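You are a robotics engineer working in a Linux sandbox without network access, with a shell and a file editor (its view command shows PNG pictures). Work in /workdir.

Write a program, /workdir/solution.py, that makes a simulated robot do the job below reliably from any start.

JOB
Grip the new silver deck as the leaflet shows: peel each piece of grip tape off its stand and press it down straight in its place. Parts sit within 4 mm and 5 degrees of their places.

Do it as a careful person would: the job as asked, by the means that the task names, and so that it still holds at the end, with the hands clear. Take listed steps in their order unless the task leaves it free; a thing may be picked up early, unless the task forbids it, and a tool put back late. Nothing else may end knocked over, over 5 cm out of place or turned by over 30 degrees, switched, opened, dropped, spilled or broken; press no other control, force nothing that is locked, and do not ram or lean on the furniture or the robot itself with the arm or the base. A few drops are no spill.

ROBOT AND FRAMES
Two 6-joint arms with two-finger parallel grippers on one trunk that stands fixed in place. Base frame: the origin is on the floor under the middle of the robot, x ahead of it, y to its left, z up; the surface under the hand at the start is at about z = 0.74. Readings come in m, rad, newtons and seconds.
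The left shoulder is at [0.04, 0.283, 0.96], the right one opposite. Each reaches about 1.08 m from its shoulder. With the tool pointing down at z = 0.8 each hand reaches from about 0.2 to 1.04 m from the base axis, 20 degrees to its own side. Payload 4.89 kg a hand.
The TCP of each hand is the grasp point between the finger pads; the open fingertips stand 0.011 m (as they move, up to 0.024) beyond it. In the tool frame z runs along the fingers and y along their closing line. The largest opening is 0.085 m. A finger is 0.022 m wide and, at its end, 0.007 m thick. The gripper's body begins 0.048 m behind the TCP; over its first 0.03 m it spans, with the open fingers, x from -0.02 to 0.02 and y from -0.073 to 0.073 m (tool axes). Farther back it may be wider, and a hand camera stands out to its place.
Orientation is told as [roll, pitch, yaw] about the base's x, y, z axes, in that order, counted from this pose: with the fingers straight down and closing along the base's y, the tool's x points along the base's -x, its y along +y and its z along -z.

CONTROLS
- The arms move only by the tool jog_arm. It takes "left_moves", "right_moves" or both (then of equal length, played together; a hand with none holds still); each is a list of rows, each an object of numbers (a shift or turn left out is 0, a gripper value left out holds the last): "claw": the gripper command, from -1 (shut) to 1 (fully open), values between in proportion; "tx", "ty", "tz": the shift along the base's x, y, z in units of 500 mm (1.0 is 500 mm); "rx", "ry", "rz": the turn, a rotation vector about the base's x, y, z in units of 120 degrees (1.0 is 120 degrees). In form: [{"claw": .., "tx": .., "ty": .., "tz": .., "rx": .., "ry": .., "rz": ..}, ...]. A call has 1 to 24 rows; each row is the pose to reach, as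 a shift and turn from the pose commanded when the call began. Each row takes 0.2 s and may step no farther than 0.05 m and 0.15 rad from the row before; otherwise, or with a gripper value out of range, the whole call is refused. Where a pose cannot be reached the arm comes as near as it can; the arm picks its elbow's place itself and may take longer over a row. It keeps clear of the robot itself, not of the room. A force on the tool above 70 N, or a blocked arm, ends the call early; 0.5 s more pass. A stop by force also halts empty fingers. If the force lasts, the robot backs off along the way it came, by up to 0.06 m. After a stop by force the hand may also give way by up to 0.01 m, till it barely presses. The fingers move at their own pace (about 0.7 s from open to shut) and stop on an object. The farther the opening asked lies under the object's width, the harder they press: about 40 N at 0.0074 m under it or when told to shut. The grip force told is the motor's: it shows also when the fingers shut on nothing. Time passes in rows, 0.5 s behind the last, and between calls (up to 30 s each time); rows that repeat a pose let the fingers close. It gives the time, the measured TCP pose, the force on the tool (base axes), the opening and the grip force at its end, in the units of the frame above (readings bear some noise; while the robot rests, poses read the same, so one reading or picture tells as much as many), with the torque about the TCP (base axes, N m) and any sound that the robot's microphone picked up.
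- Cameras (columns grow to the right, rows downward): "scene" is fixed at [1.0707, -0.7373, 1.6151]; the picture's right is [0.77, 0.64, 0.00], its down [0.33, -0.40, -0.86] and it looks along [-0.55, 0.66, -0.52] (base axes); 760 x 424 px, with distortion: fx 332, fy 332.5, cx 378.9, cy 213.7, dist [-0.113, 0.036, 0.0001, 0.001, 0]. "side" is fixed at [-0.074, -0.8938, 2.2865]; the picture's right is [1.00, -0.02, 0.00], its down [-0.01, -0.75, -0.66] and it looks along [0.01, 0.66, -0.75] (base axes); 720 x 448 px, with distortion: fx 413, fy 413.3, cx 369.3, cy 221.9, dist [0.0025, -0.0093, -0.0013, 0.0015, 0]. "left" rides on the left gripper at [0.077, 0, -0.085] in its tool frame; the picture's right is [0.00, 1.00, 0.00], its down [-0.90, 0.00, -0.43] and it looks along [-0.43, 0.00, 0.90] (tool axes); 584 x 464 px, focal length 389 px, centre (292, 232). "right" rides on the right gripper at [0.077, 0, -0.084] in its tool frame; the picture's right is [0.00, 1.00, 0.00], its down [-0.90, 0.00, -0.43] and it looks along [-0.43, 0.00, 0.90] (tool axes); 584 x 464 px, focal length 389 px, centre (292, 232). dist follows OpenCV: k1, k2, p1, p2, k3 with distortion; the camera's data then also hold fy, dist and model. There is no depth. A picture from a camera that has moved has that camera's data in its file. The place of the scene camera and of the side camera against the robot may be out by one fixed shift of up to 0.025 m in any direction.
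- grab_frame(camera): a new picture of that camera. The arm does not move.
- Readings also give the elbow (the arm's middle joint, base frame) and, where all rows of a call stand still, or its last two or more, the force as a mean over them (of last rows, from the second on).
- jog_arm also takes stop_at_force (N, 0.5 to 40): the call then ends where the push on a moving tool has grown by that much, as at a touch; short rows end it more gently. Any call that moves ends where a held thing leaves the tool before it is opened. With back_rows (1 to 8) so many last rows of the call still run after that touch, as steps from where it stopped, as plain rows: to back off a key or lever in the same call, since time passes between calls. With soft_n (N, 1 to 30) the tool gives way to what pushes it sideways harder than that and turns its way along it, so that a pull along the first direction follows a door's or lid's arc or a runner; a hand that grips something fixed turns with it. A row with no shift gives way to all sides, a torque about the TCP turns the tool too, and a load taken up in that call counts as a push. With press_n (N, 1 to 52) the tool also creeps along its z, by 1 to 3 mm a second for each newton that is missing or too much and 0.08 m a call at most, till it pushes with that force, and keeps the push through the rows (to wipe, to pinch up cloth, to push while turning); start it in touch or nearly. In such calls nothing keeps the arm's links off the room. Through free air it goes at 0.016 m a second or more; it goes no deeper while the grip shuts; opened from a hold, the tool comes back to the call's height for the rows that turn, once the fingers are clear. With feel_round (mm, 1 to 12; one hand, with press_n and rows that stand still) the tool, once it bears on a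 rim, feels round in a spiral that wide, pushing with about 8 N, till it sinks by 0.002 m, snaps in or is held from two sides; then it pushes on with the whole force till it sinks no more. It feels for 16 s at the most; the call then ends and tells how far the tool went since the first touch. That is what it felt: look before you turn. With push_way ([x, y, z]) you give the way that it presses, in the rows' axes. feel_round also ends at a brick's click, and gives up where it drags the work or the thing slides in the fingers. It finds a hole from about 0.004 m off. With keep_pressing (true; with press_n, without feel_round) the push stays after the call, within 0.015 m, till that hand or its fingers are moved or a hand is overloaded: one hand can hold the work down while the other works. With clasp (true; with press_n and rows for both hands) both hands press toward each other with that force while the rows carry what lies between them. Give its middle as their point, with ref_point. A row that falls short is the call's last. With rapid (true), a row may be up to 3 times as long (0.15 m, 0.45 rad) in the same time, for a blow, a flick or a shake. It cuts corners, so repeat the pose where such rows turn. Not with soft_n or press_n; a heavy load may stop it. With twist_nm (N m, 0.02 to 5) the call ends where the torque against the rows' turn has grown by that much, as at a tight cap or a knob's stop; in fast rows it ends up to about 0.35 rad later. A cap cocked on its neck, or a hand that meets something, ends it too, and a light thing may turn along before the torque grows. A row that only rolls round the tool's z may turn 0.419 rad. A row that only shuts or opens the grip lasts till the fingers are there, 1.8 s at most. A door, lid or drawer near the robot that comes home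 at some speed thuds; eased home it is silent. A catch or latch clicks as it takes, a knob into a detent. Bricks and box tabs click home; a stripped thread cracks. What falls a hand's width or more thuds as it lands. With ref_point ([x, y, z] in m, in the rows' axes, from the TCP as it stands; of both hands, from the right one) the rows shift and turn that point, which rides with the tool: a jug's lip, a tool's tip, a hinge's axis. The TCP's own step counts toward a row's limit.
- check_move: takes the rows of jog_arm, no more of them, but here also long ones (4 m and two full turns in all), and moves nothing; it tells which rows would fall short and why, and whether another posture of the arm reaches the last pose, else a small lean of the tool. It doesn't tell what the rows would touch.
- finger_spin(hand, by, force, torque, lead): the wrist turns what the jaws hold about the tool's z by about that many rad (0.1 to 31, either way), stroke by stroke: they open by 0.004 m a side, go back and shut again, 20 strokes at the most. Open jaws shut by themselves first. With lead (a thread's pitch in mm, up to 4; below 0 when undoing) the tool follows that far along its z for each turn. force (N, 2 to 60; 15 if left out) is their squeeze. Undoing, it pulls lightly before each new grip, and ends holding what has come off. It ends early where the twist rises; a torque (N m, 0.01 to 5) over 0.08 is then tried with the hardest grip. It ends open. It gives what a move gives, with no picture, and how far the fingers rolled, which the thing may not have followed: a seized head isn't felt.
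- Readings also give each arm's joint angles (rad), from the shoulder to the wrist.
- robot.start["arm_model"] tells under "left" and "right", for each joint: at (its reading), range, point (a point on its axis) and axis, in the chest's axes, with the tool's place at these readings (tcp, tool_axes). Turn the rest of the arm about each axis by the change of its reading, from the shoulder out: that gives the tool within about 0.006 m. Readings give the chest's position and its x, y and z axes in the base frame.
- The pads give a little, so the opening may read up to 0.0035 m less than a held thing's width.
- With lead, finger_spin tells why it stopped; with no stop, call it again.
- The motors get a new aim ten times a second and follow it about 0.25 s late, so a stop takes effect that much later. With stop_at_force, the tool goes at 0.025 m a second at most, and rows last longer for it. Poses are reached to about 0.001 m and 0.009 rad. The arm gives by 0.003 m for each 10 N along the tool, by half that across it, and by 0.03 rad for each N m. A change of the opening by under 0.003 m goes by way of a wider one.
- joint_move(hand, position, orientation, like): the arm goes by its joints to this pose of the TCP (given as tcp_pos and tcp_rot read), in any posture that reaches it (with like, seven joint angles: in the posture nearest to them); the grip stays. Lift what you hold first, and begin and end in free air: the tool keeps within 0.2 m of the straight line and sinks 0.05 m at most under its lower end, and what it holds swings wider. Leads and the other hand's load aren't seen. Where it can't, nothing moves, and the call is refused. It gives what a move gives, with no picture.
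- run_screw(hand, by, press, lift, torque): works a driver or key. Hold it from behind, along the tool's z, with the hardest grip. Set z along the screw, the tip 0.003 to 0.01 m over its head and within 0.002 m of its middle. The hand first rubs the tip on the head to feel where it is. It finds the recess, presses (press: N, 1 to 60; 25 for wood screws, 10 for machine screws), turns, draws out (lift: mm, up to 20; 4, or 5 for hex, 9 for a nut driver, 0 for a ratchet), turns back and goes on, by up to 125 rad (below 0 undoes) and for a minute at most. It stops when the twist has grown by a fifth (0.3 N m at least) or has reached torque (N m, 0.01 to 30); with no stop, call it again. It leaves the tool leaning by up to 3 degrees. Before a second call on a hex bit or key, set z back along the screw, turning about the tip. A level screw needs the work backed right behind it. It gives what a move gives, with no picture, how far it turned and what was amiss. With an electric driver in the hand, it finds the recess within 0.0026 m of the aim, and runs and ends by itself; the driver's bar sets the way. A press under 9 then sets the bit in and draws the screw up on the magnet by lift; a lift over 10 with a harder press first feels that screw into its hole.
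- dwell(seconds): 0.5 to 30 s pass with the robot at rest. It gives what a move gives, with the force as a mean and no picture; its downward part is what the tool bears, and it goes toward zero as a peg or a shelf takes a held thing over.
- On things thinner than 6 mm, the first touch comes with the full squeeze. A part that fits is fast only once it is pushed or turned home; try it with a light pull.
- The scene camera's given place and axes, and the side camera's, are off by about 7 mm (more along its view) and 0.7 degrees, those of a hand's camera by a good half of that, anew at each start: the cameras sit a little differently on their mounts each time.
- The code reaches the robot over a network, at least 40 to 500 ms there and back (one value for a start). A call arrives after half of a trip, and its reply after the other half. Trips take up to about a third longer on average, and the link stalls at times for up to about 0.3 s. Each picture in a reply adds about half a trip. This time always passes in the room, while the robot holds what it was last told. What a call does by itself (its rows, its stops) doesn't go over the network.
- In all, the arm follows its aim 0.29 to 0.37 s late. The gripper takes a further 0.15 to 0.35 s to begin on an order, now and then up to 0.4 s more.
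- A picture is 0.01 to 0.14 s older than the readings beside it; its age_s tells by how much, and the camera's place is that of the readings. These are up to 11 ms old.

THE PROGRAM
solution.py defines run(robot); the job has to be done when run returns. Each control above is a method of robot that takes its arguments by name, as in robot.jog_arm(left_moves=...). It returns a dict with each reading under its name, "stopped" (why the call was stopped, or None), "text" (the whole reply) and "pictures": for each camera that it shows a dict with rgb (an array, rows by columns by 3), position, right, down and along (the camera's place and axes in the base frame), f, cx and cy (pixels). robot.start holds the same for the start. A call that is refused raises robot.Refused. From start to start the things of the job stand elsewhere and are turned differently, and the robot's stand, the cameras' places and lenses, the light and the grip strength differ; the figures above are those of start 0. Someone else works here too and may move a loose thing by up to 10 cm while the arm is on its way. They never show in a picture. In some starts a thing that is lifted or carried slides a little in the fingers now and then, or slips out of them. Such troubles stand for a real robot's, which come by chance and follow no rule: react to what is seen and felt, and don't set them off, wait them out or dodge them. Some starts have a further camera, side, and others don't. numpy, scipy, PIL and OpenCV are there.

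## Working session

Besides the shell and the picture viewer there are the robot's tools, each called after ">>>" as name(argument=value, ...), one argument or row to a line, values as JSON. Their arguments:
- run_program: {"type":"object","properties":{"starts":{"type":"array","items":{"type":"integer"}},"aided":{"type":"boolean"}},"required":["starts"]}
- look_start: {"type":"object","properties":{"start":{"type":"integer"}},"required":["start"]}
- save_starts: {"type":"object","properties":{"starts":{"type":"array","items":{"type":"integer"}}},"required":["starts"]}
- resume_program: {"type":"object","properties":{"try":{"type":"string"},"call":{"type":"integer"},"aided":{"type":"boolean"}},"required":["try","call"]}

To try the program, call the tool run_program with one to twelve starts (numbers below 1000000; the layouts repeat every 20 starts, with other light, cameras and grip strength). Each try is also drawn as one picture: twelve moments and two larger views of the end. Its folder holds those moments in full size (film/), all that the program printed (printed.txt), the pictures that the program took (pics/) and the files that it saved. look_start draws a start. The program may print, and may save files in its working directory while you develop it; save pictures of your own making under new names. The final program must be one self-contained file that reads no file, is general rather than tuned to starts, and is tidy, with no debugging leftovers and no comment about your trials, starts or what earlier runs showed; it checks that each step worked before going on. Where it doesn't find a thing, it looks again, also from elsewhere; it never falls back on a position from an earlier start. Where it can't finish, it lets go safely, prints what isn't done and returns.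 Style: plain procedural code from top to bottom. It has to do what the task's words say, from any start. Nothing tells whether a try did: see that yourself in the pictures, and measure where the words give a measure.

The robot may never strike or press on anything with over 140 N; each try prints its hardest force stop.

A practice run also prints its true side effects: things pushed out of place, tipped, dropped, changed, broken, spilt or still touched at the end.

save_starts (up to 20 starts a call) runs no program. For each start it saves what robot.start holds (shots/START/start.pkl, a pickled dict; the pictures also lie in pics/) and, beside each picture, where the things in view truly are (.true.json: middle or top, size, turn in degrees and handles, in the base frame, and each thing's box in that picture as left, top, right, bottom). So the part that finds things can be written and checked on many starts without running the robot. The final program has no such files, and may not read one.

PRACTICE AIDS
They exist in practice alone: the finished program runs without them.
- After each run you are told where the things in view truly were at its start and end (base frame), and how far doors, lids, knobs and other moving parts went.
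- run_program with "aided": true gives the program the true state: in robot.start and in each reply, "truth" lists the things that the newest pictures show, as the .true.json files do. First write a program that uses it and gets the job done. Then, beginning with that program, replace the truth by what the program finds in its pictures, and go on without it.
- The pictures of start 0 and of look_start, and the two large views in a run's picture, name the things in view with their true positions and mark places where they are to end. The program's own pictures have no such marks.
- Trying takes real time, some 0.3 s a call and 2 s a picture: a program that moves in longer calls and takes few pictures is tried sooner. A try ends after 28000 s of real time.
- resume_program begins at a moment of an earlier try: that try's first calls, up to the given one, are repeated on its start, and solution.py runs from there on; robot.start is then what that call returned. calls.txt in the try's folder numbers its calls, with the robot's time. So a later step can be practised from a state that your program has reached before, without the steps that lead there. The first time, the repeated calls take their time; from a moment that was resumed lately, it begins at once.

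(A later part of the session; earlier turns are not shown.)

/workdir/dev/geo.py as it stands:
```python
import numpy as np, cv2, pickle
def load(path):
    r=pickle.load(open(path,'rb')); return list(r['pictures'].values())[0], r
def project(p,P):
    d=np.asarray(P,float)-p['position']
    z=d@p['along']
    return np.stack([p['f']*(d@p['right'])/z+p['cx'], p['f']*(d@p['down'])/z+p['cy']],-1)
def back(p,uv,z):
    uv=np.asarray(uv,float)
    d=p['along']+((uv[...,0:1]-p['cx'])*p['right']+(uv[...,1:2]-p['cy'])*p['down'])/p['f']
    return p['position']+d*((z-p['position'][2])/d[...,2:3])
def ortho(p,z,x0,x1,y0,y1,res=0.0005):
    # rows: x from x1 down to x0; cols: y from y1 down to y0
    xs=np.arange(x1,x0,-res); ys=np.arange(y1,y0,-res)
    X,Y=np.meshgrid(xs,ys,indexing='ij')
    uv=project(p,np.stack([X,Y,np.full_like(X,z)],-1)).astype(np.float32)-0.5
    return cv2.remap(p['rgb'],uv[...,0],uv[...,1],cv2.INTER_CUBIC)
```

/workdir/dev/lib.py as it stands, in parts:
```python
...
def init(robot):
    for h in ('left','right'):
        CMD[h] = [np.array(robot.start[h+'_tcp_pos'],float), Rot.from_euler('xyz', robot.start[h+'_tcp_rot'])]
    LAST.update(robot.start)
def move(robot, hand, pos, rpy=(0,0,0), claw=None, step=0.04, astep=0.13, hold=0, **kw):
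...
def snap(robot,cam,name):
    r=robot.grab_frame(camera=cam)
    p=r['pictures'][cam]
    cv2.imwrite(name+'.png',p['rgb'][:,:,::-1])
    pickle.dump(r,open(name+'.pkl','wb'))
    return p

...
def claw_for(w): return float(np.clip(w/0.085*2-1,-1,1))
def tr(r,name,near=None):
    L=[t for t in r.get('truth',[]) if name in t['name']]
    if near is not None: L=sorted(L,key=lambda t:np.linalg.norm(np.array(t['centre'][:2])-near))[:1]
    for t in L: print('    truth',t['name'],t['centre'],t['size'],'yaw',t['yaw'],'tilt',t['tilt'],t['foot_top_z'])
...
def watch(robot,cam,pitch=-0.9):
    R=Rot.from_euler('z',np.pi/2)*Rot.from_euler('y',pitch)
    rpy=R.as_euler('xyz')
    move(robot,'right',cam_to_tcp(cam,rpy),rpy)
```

```bash
cd /workdir; cat > dev/bundle0.py <<'EOF'
import sys; sys.path.insert(0,'/workdir/dev')
from geo import *
from scipy.spatial.transform import Rotation as Rot
from scipy.optimize import least_squares
np.set_printoptions(precision=2,suppress=True,linewidth=170)
DOWN=np.diag([-1.,1,-1])
files=[f'005_start0/{n}' for n in 'd0 d1 d2 t0 t1 t2 t3 t4 t5'.split()]+[f'004_start0/{n}' for n in 't0 t1 t2'.split()]+['003_start0/a2','003_start0/a3','006_start0/g0','008_start0/gl','008_start0/fl','009_start0/il','009_start0/al','008_start0/el']
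V=[]
for f in files:
    p,r=load(f'runs/{f}.pkl')
    R=np.stack([p['right'],p['down'],p['along']],1); u,_,vt=np.linalg.svd(R); R=u@vt
    T=Rot.from_euler('xyz',r['left_tcp_rot']).as_matrix()@DOWN; t=np.array(r['left_tcp_pos'])
    V.append(dict(R=R,p=np.array(p['position']),g=cv2.GaussianBlur(np.log(p['rgb'][...,1].astype(np.float32)+20),(0,0),0.7),rgb=p['rgb'],w=r['left_grip_width'],T=T,t=t,name=f))
    print(f,T.T@(V[-1]['p']-t)*1000, np.degrees(Rot.from_matrix(T.T@R).as_euler('zyx')))
P0=dict(tx=0,ty=0,tz=0,rx=0,ry=0,rz=0,f=389,hx=47,hy=30,d=13.5,zt=811.8,droop=3,sl=39,sw=12.5,w0=8.8,w1=11.7,y1=18,y2=-19.5,dx=751,dy=192,dyaw=0,dw=51,pi=19,pl=90,pa=20,pb=60,pbx=35,pc=82,pcx=33,ptx=28,fe=-411,ff=-453,ffx=40)
kinds=['near','far','chev','toe','chev','heel','chev']; ys=[367,272,171,77,-17,-111,-205]
for i,y in enumerate(ys): P0[f'x{i}']=571;P0[f'y{i}']=y;P0[f'a{i}']=0
def outline(k,P):
    hx,hy,d=P['hx'],P['hy'],P['d']
    if k=='chev': return np.array([(-hx,hy),(0,hy-d),(hx,hy),(hx,d-hy),(0,-hy),(-hx,d-hy)])
    if k=='heel': return np.array([(-hx,hy),(hx,hy),(hx,d-hy),(0,-hy),(-hx,d-hy)])
    if k=='toe': return np.array([(-hx,hy),(0,hy-d),(hx,hy),(hx,-hy),(-hx,-hy)])
    l,w=P['sl'],P['sw']
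    o=np.array([(w,-l),(-w,-l),(-w,P['y2']),(w-P['w1'],P['y1']),(w-P['w0'],l),(w,l)])
    if k=='near': return o
    if k=='far': return (o*[-1,1])[::-1]
    h=np.array([(P['pi'],0),(P['pi'],P['pl']),(P['ptx'],P['pl']),(P['pcx'],P['pc']),(P['pbx'],P['pb']),(P['dw'],P['pa']),(P['dw'],P['fe']),(P['ffx'],P['ff'])])
    return np.vstack([(h*[-1,1])[::-1],h])
def samples(P):
    pts=[];nrm=[];ids=[]
    for i,k in enumerate(kinds+['deck']):
        o=outline(k,P); o0=outline(k,P0)
        for j in range(len(o)-(k=='deck')):
            a,b=o[j],o[(j+1)%len(o)]; n=max(2,int(np.linalg.norm(o0[(j+1)%len(o)]-o0[j])/3))
            q=a+(b-a)*((np.arange(n)+1)/(n+1))[:,None]; t=(b-a)/np.linalg.norm(b-a); nn=np.array([-t[1],t[0]])
            x,y,yaw=(P['dx'],P['dy'],P['dyaw']) if k=='deck' else (P[f'x{i}'],P[f'y{i}'],P[f'a{i}'])
            c,s=np.cos(np.radians(yaw)),np.sin(np.radians(yaw)); R=np.array([[c,-s],[s,c]])
            if k=='deck': z=np.full(n,780.)
            else:
                over=np.clip(((q[:,1]-5) if k in('near','far') else (-13.6-q[:,0]))/33.5,0,1); z=P['zt']-P['droop']*over**1.5
            pts.append(np.c_[q@R.T+[x,y],z]); nrm.append(np.tile(np.r_[R@nn,0],(n,1))); ids+= [i]*n
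    return np.vstack(pts)/1000,np.vstack(nrm),np.array(ids)
def proj(v,P,X):
    R=v['R']@Rot.from_rotvec(np.radians([P['rx'],P['ry'],P['rz']])).as_matrix(); p=v['p']+v['R']@np.array([P['tx'],P['ty'],P['tz']])/1000
    c=(X-p)@R; return P['f']*c[:,:2]/np.maximum(c[:,2:],1e-3)+[291.5,231.5]
def fmask(v,P):
    m=np.zeros((464,584),np.uint8); w=v['w']*1000; tip=np.interp(w,[0,25,40,50,60,70,85.3],[24,23.9,22.5,21,18.8,16.1,11])
    for s in (1,-1):
        for hull in ([(0,0,11),(0,7.5,11),(37,0,11),(37,12,11)],[(36,-1,14),(36,14,14),(43,28,14),(87,55,20),(87,-w/2,20)]):
            X=np.array([(sx*x,s*(w/2+e),tip-d) for d,e,x in hull for sx in (1,-1)])/1000
            cv2.fillConvexPoly(m,cv2.convexHull(np.int32(np.round(proj(v,P,X@v['T'].T+v['t'])))),1)
    return m
P=dict(P0)
for it,Rng in enumerate([22,16,10,6,4,3,3]):
    X,N,ids=samples(P); obs=[]
    for v in V:
        uv=proj(v,P,X); Tn=np.cross([0,0,1],N); t2=proj(v,P,X+Tn*1e-3)-uv; t2/=np.linalg.norm(t2,axis=1,keepdims=True)+1e-9
        n2=np.c_[-t2[:,1],t2[:,0]]; n2*=np.sign(((proj(v,P,X+N*1e-3)-uv)*n2).sum(1))[:,None]
        m=cv2.dilate(fmask(v,P),np.ones((2*Rng+5,)*2,np.uint8))
        ok=(uv[:,0]>Rng)&(uv[:,0]<583-Rng)&(uv[:,1]>Rng)&(uv[:,1]<463-Rng)
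        ok[ok]&=m[np.int32(uv[ok,1]),np.int32(uv[ok,0])]==0
        if v['name'][:3] in('008','009'): ok&=ids!=2
        idx=np.nonzero(ok)[0]; s=np.arange(-Rng-1,Rng+1.01,0.5)
        pr=0
        for o in (-1.5,0,1.5):
            q=(uv[idx,None]+n2[idx,None]*s[None,:,None]+t2[idx,None]*o).astype(np.float32); pr=pr+cv2.remap(v['g'],q[...,0],q[...,1],cv2.INTER_CUBIC)/3
        gr=(pr[:,2:]-pr[:,:-2])*np.where(ids[idx]==len(kinds),-1,1)[:,None]
        k=np.argmax(gr[:,1:-1],1)+1; a,b,c=[gr[np.arange(len(k)),k+j] for j in(-1,0,1)]
        off=s[k+1]+0.25*np.clip((a-c)/(a-2*b+c-1e-9),-1,1); good=(b>0.06)&(b>=a)&(b>=c)
        obs.append((idx[good],(uv[idx]+n2[idx]*off[:,None])[good],n2[idx][good]))
    keys=[k for k in P if it>=3 or k in 'tx ty tz rx ry rz dx dy'.split() or (it>=1 and k[0] in 'xy' and k[1:].isdigit() and k not in('y1_',))]
    def res(x):
        Q=dict(P);Q.update(zip(keys,x)); X=samples(Q)[0]
        return np.concatenate([((proj(v,Q,X[i])-u)*n).sum(1) for v,(i,u,n) in zip(V,obs)]+[[0.05*(Q[k]-P0[k]) for k in keys]])
    r=least_squares(res,[P[k] for k in keys],loss='cauchy',f_scale=max(0.5,Rng/5),max_nfev=15); P.update(zip(keys,r.x)); print(it,len(r.fun),np.median(np.abs(r.fun)))
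print({k:round(float(v),2) for k,v in P.items()})
X=samples(P)[0]; ims=[]
for v,(i,u,n) in zip(V,obs):
    e=((proj(v,P,X[i])-u)*n).sum(1); print(v['name'],len(e),np.median(np.abs(e)).round(2),end='; ')
    im=np.ascontiguousarray(v['rgb'][...,::-1]); 
    for q in proj(v,P,X):
        if np.abs(q).max()<2000: cv2.circle(im,tuple(np.int32(q*16)),10,(0,255,0),-1,cv2.LINE_AA,4)
    cv2.drawContours(im,cv2.findContours(fmask(v,P),0,1)[0],-1,(0,255,255),1); ims.append(im)
cv2.imwrite('tmp/x.png',np.vstack([np.hstack([ims[i] for i in row]) for row in [(2,3,12),(14,15,17)]]))
EOF
sed -i "s/w1=11.7,y1=18,y2=-19.5/w1=11.7,s1=18,s2=-19.5/; s/P\['y2'\]/P['s2']/; s/P\['y1'\]/P['s1']/" dev/bundle0.py; time python3 dev/bundle0.py
```

```text
Traceback (most recent call last):
  File "/workdir/dev/bundle0.py", line 12, in <module>
    T=Rot.from_euler('xyz',r['left_tcp_rot']).as_matrix()@DOWN; t=np.array(r['left_tcp_pos'])
                           ~^^^^^^^^^^^^^^^^
KeyError: 'left_tcp_rot'

real	0m0.774s
user	0m0.810s
sys	0m0.084s
```

View /workdir/tmp/x.png

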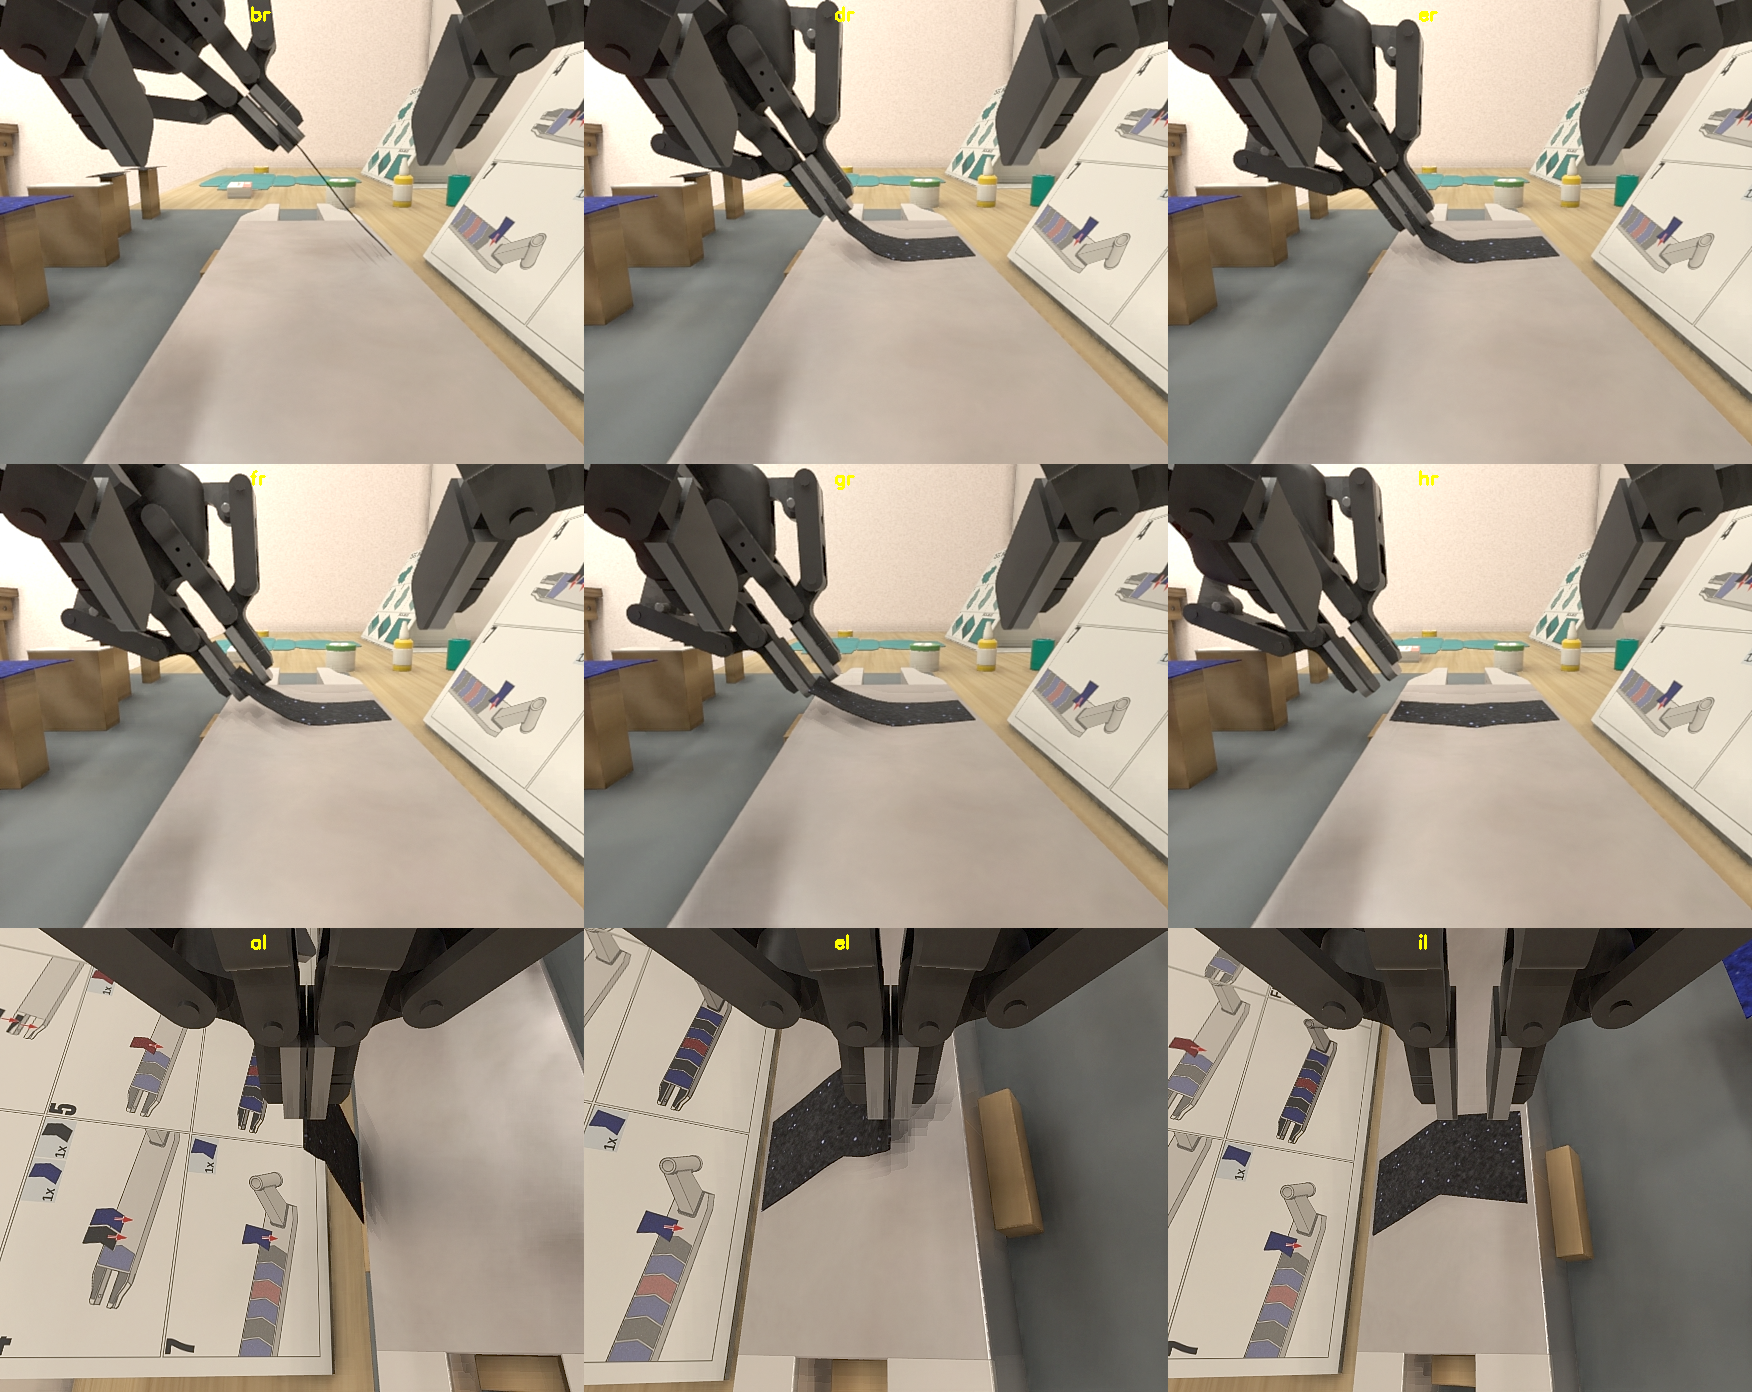

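```bash
cd /workdir; python3 - <<'EOF'
import pickle,numpy as np
from scipy.spatial.transform import Rotation as Rot
np.set_printoptions(precision=2,suppress=True,linewidth=170)
r=pickle.load(open('runs/005_start0/d0.pkl','rb')); print(r.keys(), r['text'])
for s in range(8):
    d=pickle.load(open(f'shots/{s}/start.pkl','rb'))
    for h in ('left','right'):
        p=d['pictures'][h]; T=Rot.from_euler('xyz',d[h+'_tcp_rot']).as_matrix()@np.diag([-1.,1,-1]); R=np.stack([p['right'],p['down'],p['along']],1)
        print(h,T.T@(p['position']-d[h+'_tcp_pos'])*1000,(T.T@R)[:,2]*1000,(T.T@R)[:,0]*1000,end=' | ')
    print()
EOF
```

```text
dict_keys(['stopped', 'text', 'taken', 'truth', 'pictures']) taken
left [ 76.5   -0.15 -84.6 ] [-430.6    -0.46  902.5 ] [  -0.6 1000.     0.2] | right [ 76.7   0.9 -84.6] [-431.3    0.7  902.2] [   0.6 1000.    -0.6] | 
left [ 76.5  -0.2 -84.5] [-429.1   -1.2  903.3] [   0.4 1000.     1.5] | right [ 77.1    0.89 -84.5 ] [-429.69   -1.65  902.91] [  -0.9 1000.     1.4] | 
left [ 77.   -0.3 -84.4] [-431.1   -0.4  902.3] [  -0.4 1000.     0.1] | right [ 76.7  -0.7 -85. ] [-431.4   -0.1  902.2] [  -0.1 1000.     0.1] | 
left [ 76.8   0.4 -84.6] [-431.3    0.2  902.2] [  -0.4 1000.    -0.4] | right [ 77.6   0.  -84.7] [-431.5    0.5  902.1] [  -0.6 1000.    -0.8] | 
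left [ 76.6    0.05 -84.5 ] [-429.6    -0.86  903.  ] [  -0.5 1000.     0.7] | right [ 77.6   0.  -84.9] [-430.     0.1  902.8] [   0.5 1000.     0.1] | 
left [ 76.9  -0.5 -84.6] [-429.8   -0.2  902.9] [   0.2 1000.     0.3] | right [ 75.9  -0.4 -84.7] [-430.1   -0.4  902.8] [   0.1 1000.     0.5] | 
left [ 77.1  -0.2 -84.3] [-430.7    1.2  902.5] [   1.  1000.    -0.8] | right [ 76.6  -0.7 -84.7] [-430.7    1.5  902.5] [   1.  1000.    -1.2] | 
left [ 77.     0.45 -84.7 ] [-430.5    -1.06  902.7 ] [  -1.2 1000.     0.7] | right [ 77.7   -0.21 -84.9 ] [-430.7    -1.06  902.5 ] [  -1.1 1000.     0.6] | 
```

```bash
cd /workdir; python3 - <<'EOF'
s=open('dev/bundle0.py').read()
a=s.index("    T=Rot.from_euler('xyz',r['left_tcp_rot'])"); b=s.index("P0=dict(")
s=s[:a]+"""    sn,cs=np.sin(np.radians(25.5)),np.cos(np.radians(25.5)); MR=np.array([[0,1,0],[-cs,0,-sn],[-sn,0,cs]]).T
    T=R@MR.T; t=p['position']-T@np.array([0.0769,0,-0.08465])
    w={'006':0.07,'008':0.001,'009':0.001}.get(f[:3],0.0853) if f[-2:]!='il' else 0.01
    V.append(dict(R=R,p=np.array(p['position']),g=cv2.GaussianBlur(np.log(p['rgb'][...,1].astype(np.float32)+20),(0,0),0.7),rgb=p['rgb'],w=w,T=T,t=t,name=f))
"""+s[b:]
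open('dev/bundle0.py','w').write(s)
EOF
time python3 dev/bundle0.py && cp tmp/x.png tmp/y.png
```

```text
0 3361 0.7064463451144359
1 3699 0.5349332673433429
2 3895 0.4996527745084044
3 4142 0.2434443060950654
4 4145 0.22372329472419433
5 4175 0.2182225852536758
6 4175 0.2166016359218168
{'tx': 3.38, 'ty': 0.65, 'tz': -4.51, 'rx': -0.12, 'ry': 0.55, 'rz': -0.07, 'f': 389.37, 'hx': 47.01, 'hy': 30.0, 'd': 13.8, 'zt': 812.65, 'droop': 2.09, 'sl': 39.18, 'sw': 12.6, 'w0': 8.99, 'w1': 12.17, 's1': 16.74, 's2': -19.02, 'dx': 751.32, 'dy': 192.32, 'dyaw': 0.07, 'dw': 50.79, 'pi': 19.09, 'pl': 89.98, 'pa': 24.91, 'pb': 60.76, 'pbx': 35.84, 'pc': 84.04, 'pcx': 32.94, 'ptx': 28.88, 'fe': -412.16, 'ff': -453.03, 'ffx': 40.12, 'x0': 568.93, 'y0': 366.55, 'a0': 0.11, 'x1': 574.05, 'y1': 271.58, 'a1': -0.12, 'x2': 571.52, 'y2': 170.48, 'a2': 0.05, 'x3': 571.56, 'y3': 76.46, 'a3': 0.1, 'x4': 571.43, 'y4': -17.45, 'a4': -0.04, 'x5': 571.46, 'y5': -111.27, 'a5': -0.04, 'x6': 571.57, 'y6': -205.29, 'a6': -0.15}
005_start0/d0 181 0.18; 005_start0/d1 197 0.33; 005_start0/d2 205 0.3; 005_start0/t0 104 0.16; 005_start0/t1 165 0.21; 005_start0/t2 194 0.31; 005_start0/t3 234 0.32; 005_start0/t4 223 0.38; 005_start0/t5 229 0.24; 004_start0/t0 49 0.23; 004_start0/t1 179 0.52; 004_start0/t2 243 0.32; 003_start0/a2 400 0.13; 003_start0/a3 438 0.08; 006_start0/g0 271 0.19; 008_start0/gl 86 0.25; 008_start0/fl 317 0.14; 009_start0/il 114 0.28; 009_start0/al 83 0.28; 008_start0/el 209 0.19; 
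real	0m16.363s
user	0m20.685s
sys	0m0.248s
```

View /workdir/tmp/y.png

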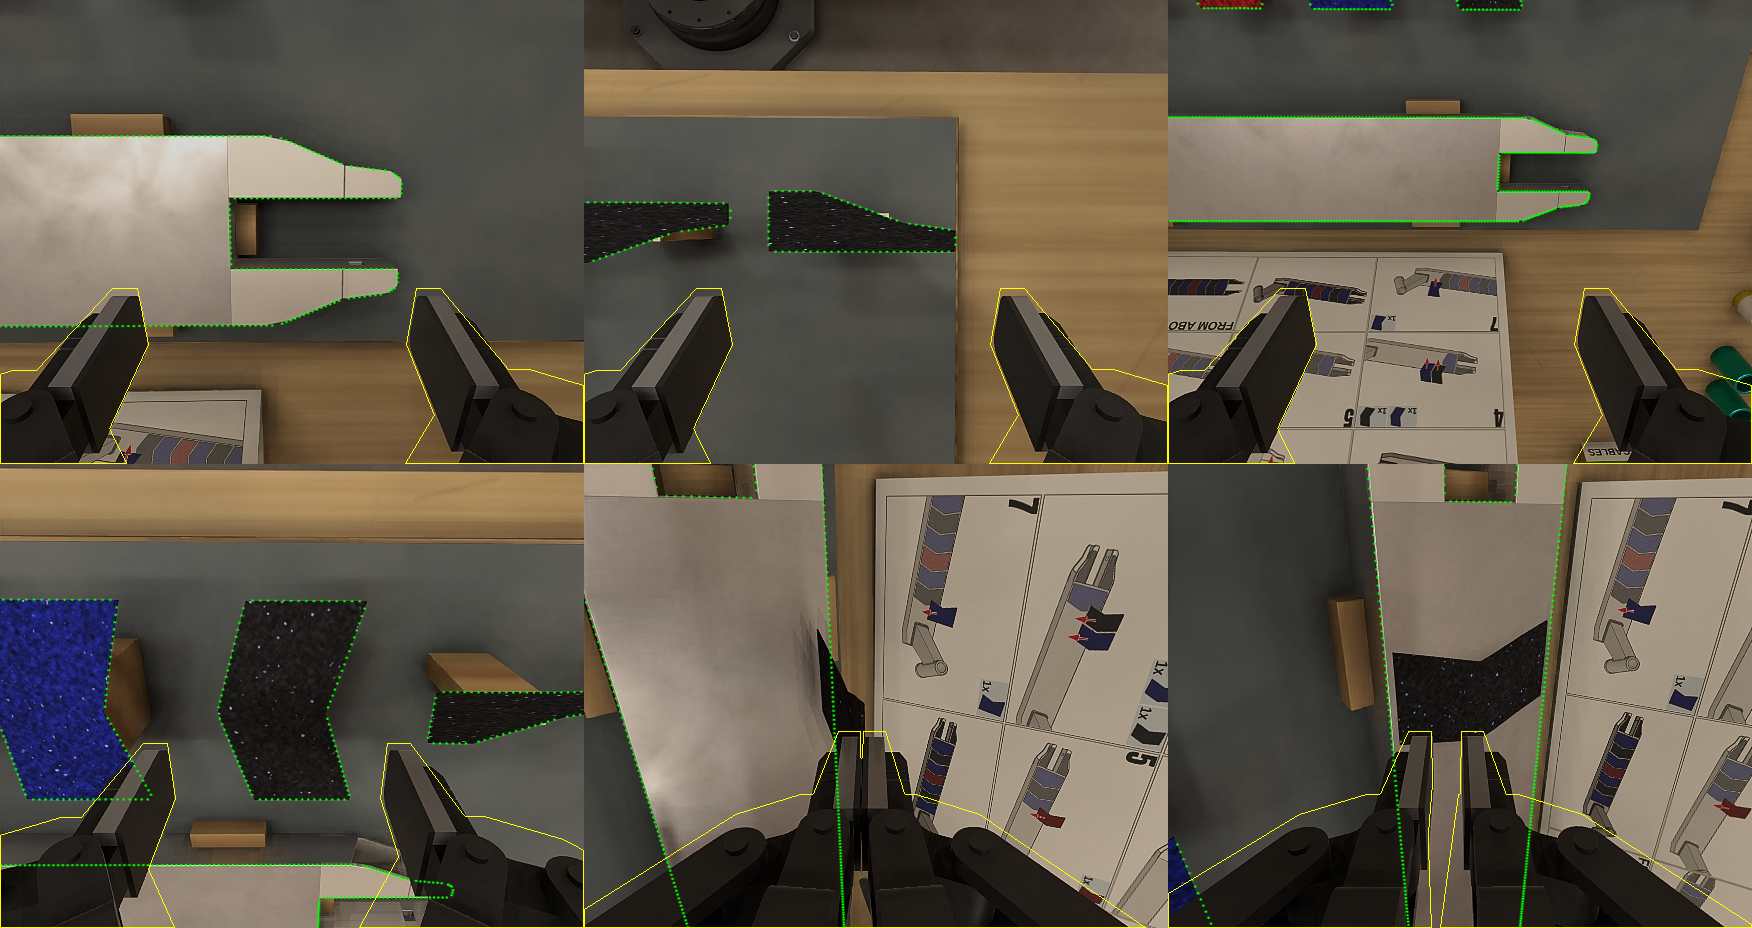

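```bash
cd /workdir; cat >> dev/lib.py <<'EOF'
def axes(heading,slope,skew,side):
    h=np.array([np.cos(heading),np.sin(heading),0]);g=np.radians(slope);b=np.radians(skew)
    u=h*np.cos(g)-np.array([0,0,np.sin(g)]); n=h*np.sin(g)+np.array([0,0,np.cos(g)])
    z=u*np.cos(b)+np.cross(n,u)*np.sin(b); y=side*n
    return np.stack([np.cross(y,z),y,z],1)
def tm(robot,hand,tip,A,**kw):
    return move(robot,hand,np.array(tip)-0.024*A[:,2],Rot.from_matrix(A@DOWN).as_euler('xyz'),**kw)
def span(L,h): return np.sqrt(L*L-h*h)-np.interp(h/L,[0.1,0.25,0.37,0.5,0.73,0.85],[2.2,3.8,4.3,3.6,0.9,0.2])/1000
EOF
cat dev/lib.py > solution.py; cat >> solution.py <<'EOF'
def run(robot):
    init(robot)
    def job(tag,name,tab,end,L,heading,skew,side,err=0,drag=False,shots=''):
        u=np.array([np.cos(heading),np.sin(heading),0]); up=np.array([0,0,1.]); tab=np.array([*tab,0.8126]); end=np.array([*end,0.7805])
        near=[tab[:2]+u[:2]*0.04]
        def rep(t,r):
            print(tag,t,'F',r['left_force'],r.get('left_mean force'),'w',r['left_grip_width'],end=''); tr(r,name,near[0])
            if t in shots.split(): snap(robot,'left',tag+t+'l'); snap(robot,'right',tag+t+'r')
        A=lambda s:axes(heading,s,skew,side)
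        g=tab+u*0.012+up*0.0025
        tm(robot,'left',g-u*0.035+up*0.1,A(40),claw=claw_for(0.03))
        tm(robot,'left',g-A(25)[:,2]*0.03,A(25))
        rep('in',tm(robot,'left',g,A(25),step=0.008,hold=2))
        rep('shut',tm(robot,'left',g,A(25),claw=-1,hold=6))
        for a,h,s in [(14,14,35),(19,32,45),(27,55,50),(35,100,50)]:
            rep(f'p{h}',tm(robot,'left',tab+u*a/1000+up*h/1000,A(s),step=0.004))
        near[0]=end[:2]-u[:2]*0.04
        watch(robot,[0.74,-0.06,0.86]) if tag=='A' else None
        hang=0.028 if L>0.07 else 0.022
        tm(robot,'left',end-u*(hang+err)+up*0.13,A(45),step=0.025)
        rep('hang',tm(robot,'left',end-u*(hang+err)+up*(L*0.93+0.005),A(45),step=0.01,hold=4))
        rep('touch',tm(robot,'left',end-u*(hang+err)+up*(L*0.92),A(45),step=0.002,hold=2))
        for f,s in [(0.85,45),(0.75,45),(0.6,47),(0.45,50),(0.3,53),(0.2,55)]:
            r=tm(robot,'left',end-u*span(L,L*f)+up*L*f,A(s),step=0.003); rep(f'l{f}',r)
        p=end-u*span(L,L*0.2)+up*L*0.2
        if drag:
            v=np.cross(up,u)
            for nm,d in [('back2',-u*0.002),('back5',-u*0.005),('side3',-u*0.005+v*0.003),('home',0*u)]:
                rep(nm,tm(robot,'left',p+d,A(55),step=0.001,hold=3))
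        rep('open',tm(robot,'left',p,A(55),claw=claw_for(0.01),hold=6))
        rep('out',tm(robot,'left',p-u*0.025,A(55),step=0.003))
        rep('up',tm(robot,'left',p-u*0.025+up*0.06,A(55),claw=-1))
        tm(robot,'left',p-u*0.025+up*0.12,A(55))
    watch(robot,[0.57,0.1,0.89])
    job('A','strip',(0.5685+0.008,0.3665+0.039),(0.716+0.008,0.193),0.066,-np.pi/2,25,-1,shots='in shut hang l0.2 up')
    job('B','strip',(0.5736-0.008,0.2716+0.039),(0.786-0.008,0.193),0.066,-np.pi/2,25,-1,shots='in l0.2 up')
    watch(robot,[0.66,-0.3,1.05]); move(robot,'right',[0.5,-0.5,1.05])
    job('C','heel',(0.524,-0.1113+0.002),(0.798,0.156+0.002),0.082,0,0,1,err=0.005)
    job('D','black grip tape chevron',(0.524,0.1705+0.002),(0.798,0.1055+0.002),0.082,0,0,1,drag=True)
EOF
```

```text
(no output)
```

>>> run_program(
  starts=[0],
  aided=true,
)

```text
start 0: the program ran to its end; ended at 235 s after 108 calls; force stops 0; side effects: none; picture: runs/011_start0/film.png
truly, at the start (base frame, m): black grip tape strip middle [0.572, 0.367, 0.812], turned -90.0 degrees; black grip tape strip middle [0.57, 0.272, 0.812], turned -90.0 degrees; blue grip tape heel piece middle [0.571, -0.112, 0.811], turned -90.0 degrees; black grip tape chevron middle [0.571, 0.173, 0.811], turned -90.0 degrees; blue grip tape chevron middle [0.571, -0.297, 0.811], turned -90.0 degrees; red grip tape chevron middle [0.571, -0.015, 0.811], turned -90.0 degrees; blue grip tape chevron middle [0.571, -0.391, 0.811], turned -90.0 degrees; black grip tape chevron middle [0.571, -0.203, 0.811], turned -90.0 degrees; blue grip tape toe piece middle [0.571, 0.079, 0.811], turned -90.0 degrees; grease pot middle [0.826, -0.555, 0.762], turned -100.0 degrees; threadlock dropper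 middle [0.926, -0.56, 0.779], turned 90.0 degrees; grip tape kit board middle [0.666, -0.02, 0.776], turned -90.0 degrees
truly, at the end (base frame, m): black grip tape strip middle [0.719, 0.233, 0.781], turned -89.0 degrees; black grip tape strip middle [0.782, 0.229, 0.781], turned -90.0 degrees; blue grip tape heel piece middle [0.753, 0.155, 0.781], turned -90.0 degrees; black grip tape chevron middle [0.747, 0.109, 0.78], turned -90.0 degrees; blue grip tape chevron middle [0.571, -0.297, 0.811], turned -90.0 degrees; red grip tape chevron middle [0.571, -0.015, 0.811], turned -90.0 degrees; blue grip tape chevron middle [0.571, -0.391, 0.811], turned -90.0 degrees; black grip tape chevron middle [0.571, -0.203, 0.811], turned -90.0 degrees; blue grip tape toe piece middle [0.571, 0.079, 0.811], turned -90.0 degrees; grip tape kit board middle [0.666, -0.02, 0.776], turned -90.0 degrees; new silver scooter deck middle [0.751, -0.04, 0.856], turned -90.0 degrees; grip tape leaflet middle [0.952, -0.006, 0.873], turned -90.0 degrees; grease pot middle [0.826, -0.555, 0.762], turned -100.0 degrees
lt 47 [0.804, 0.884]
D p100 F [0.4, -0.2, -0.4] None w 0.0008    truth black grip tape chevron [0.568, 0.173, 0.878] [0.06, 0.094, 0.001] yaw -90.0 tilt 71 [0.828, 0.929]
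D hang F [-0.7, 0.2, 0.4] [0.11, 0.0, -0.16] w 0.0008    truth black grip tape chevron [0.78, 0.107, 0.828] [0.06, 0.094, 0.001] yaw -90.0 tilt 69 [0.779, 0.878]
D touch F [0.0, 0.0, -0.3] [0.27, -0.12, 0.2] w 0.0008    truth black grip tape chevron [0.78, 0.107, 0.823] [0.06, 0.094, 0.001] yaw -90.0 tilt 69 [0.773, 0.872]
D l0.85 F [-0.4, 0.5, 0.5] None w 0.0008    truth black grip tape chevron [0.77, 0.108, 0.819] [0.06, 0.094, 0.001] yaw -90.0 tilt 62 [0.772, 0.866]
D l0.75 F [-0.1, -0.1, 0.5] None w 0.0008    truth black grip tape chevron [0.767, 0.107, 0.816] [0.06, 0.094, 0.001] yaw -90.0 tilt 52 [0.773, 0.858]
D l0.6 F [-0.6, 0.6, 0.4] None w 0.0008    truth black grip tape chevron [0.764, 0.107, 0.811] [0.06, 0.094, 0.001] yaw -90.0 tilt 41 [0.776, 0.846]
D l0.45 F [-0.1, -0.6, 0.6] None w 0.0008    truth black grip tape chevron [0.762, 0.107, 0.806] [0.06, 0.094, 0.001] yaw -90.0 tilt 32 [0.779, 0.834]
D l0.3 F [-0.1, 0.4, -0.9] None w 0.0008    truth black grip tape chevron [0.76, 0.107, 0.801] [0.06, 0.094, 0.001] yaw -90.0 tilt 17 [0.779, 0.823]
D l0.2 F [0.3, 0.4, 0.4] None w 0.0008    truth black grip tape chevron [0.759, 0.107, 0.797] [0.06, 0.094, 0.001] yaw -90.0 tilt 7 [0.779, 0.815]
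D back2 F [4.8, -0.5, -0.8] [4.36, -0.72, -0.85] w 0.0008    truth black grip tape chevron [0.758, 0.107, 0.797] [0.06, 0.094, 0.001] yaw -90.0 tilt 9 [0.779, 0.815]
D back5 F [1.0, -0.8, -0.2] [1.53, -0.57, -0.34] w 0.0008    truth black grip tape chevron [0.754, 0.108, 0.797] [0.06, 0.094, 0.001] yaw -90.0 tilt 12 [0.78, 0.814]
D side3 F [-0.3, -1.0, -0.1] [0.07, -1.13, -0.11] w 0.0008    truth black grip tape chevron [0.753, 0.11, 0.797] [0.06, 0.094, 0.001] yaw -90.0 tilt 5 [0.78, 0.814]
D home F [-5.6, 5.1, 5.6] [-5.09, 4.83, 4.93] w 0.0008    truth black grip tape chevron [0.755, 0.109, 0.797] [0.06, 0.094, 0.001] yaw -90.0 tilt 0 [0.776, 0.817]
D open F [1.4, -0.4, 0.5] [-0.11, 0.0, 0.08] w 0.0098    truth black grip tape chevron [0.753, 0.109, 0.796] [0.06, 0.094, 0.001] yaw -90.0 tilt 4 [0.779, 0.814]
D out F [0.5, -0.1, 0.1] None w 0.0098    truth black grip tape chevron [0.747, 0.109, 0.78] [0.06, 0.094, 0.001] yaw -90.0 tilt 0 [0.78, 0.781]
D up F [0.8, 0.8, -0.1] None w 0.0    truth black grip tape chevron [0.747, 0.109, 0.78] [0.06, 0.094, 0.001] yaw -90.0 tilt 0 [0.78, 0.781]
```

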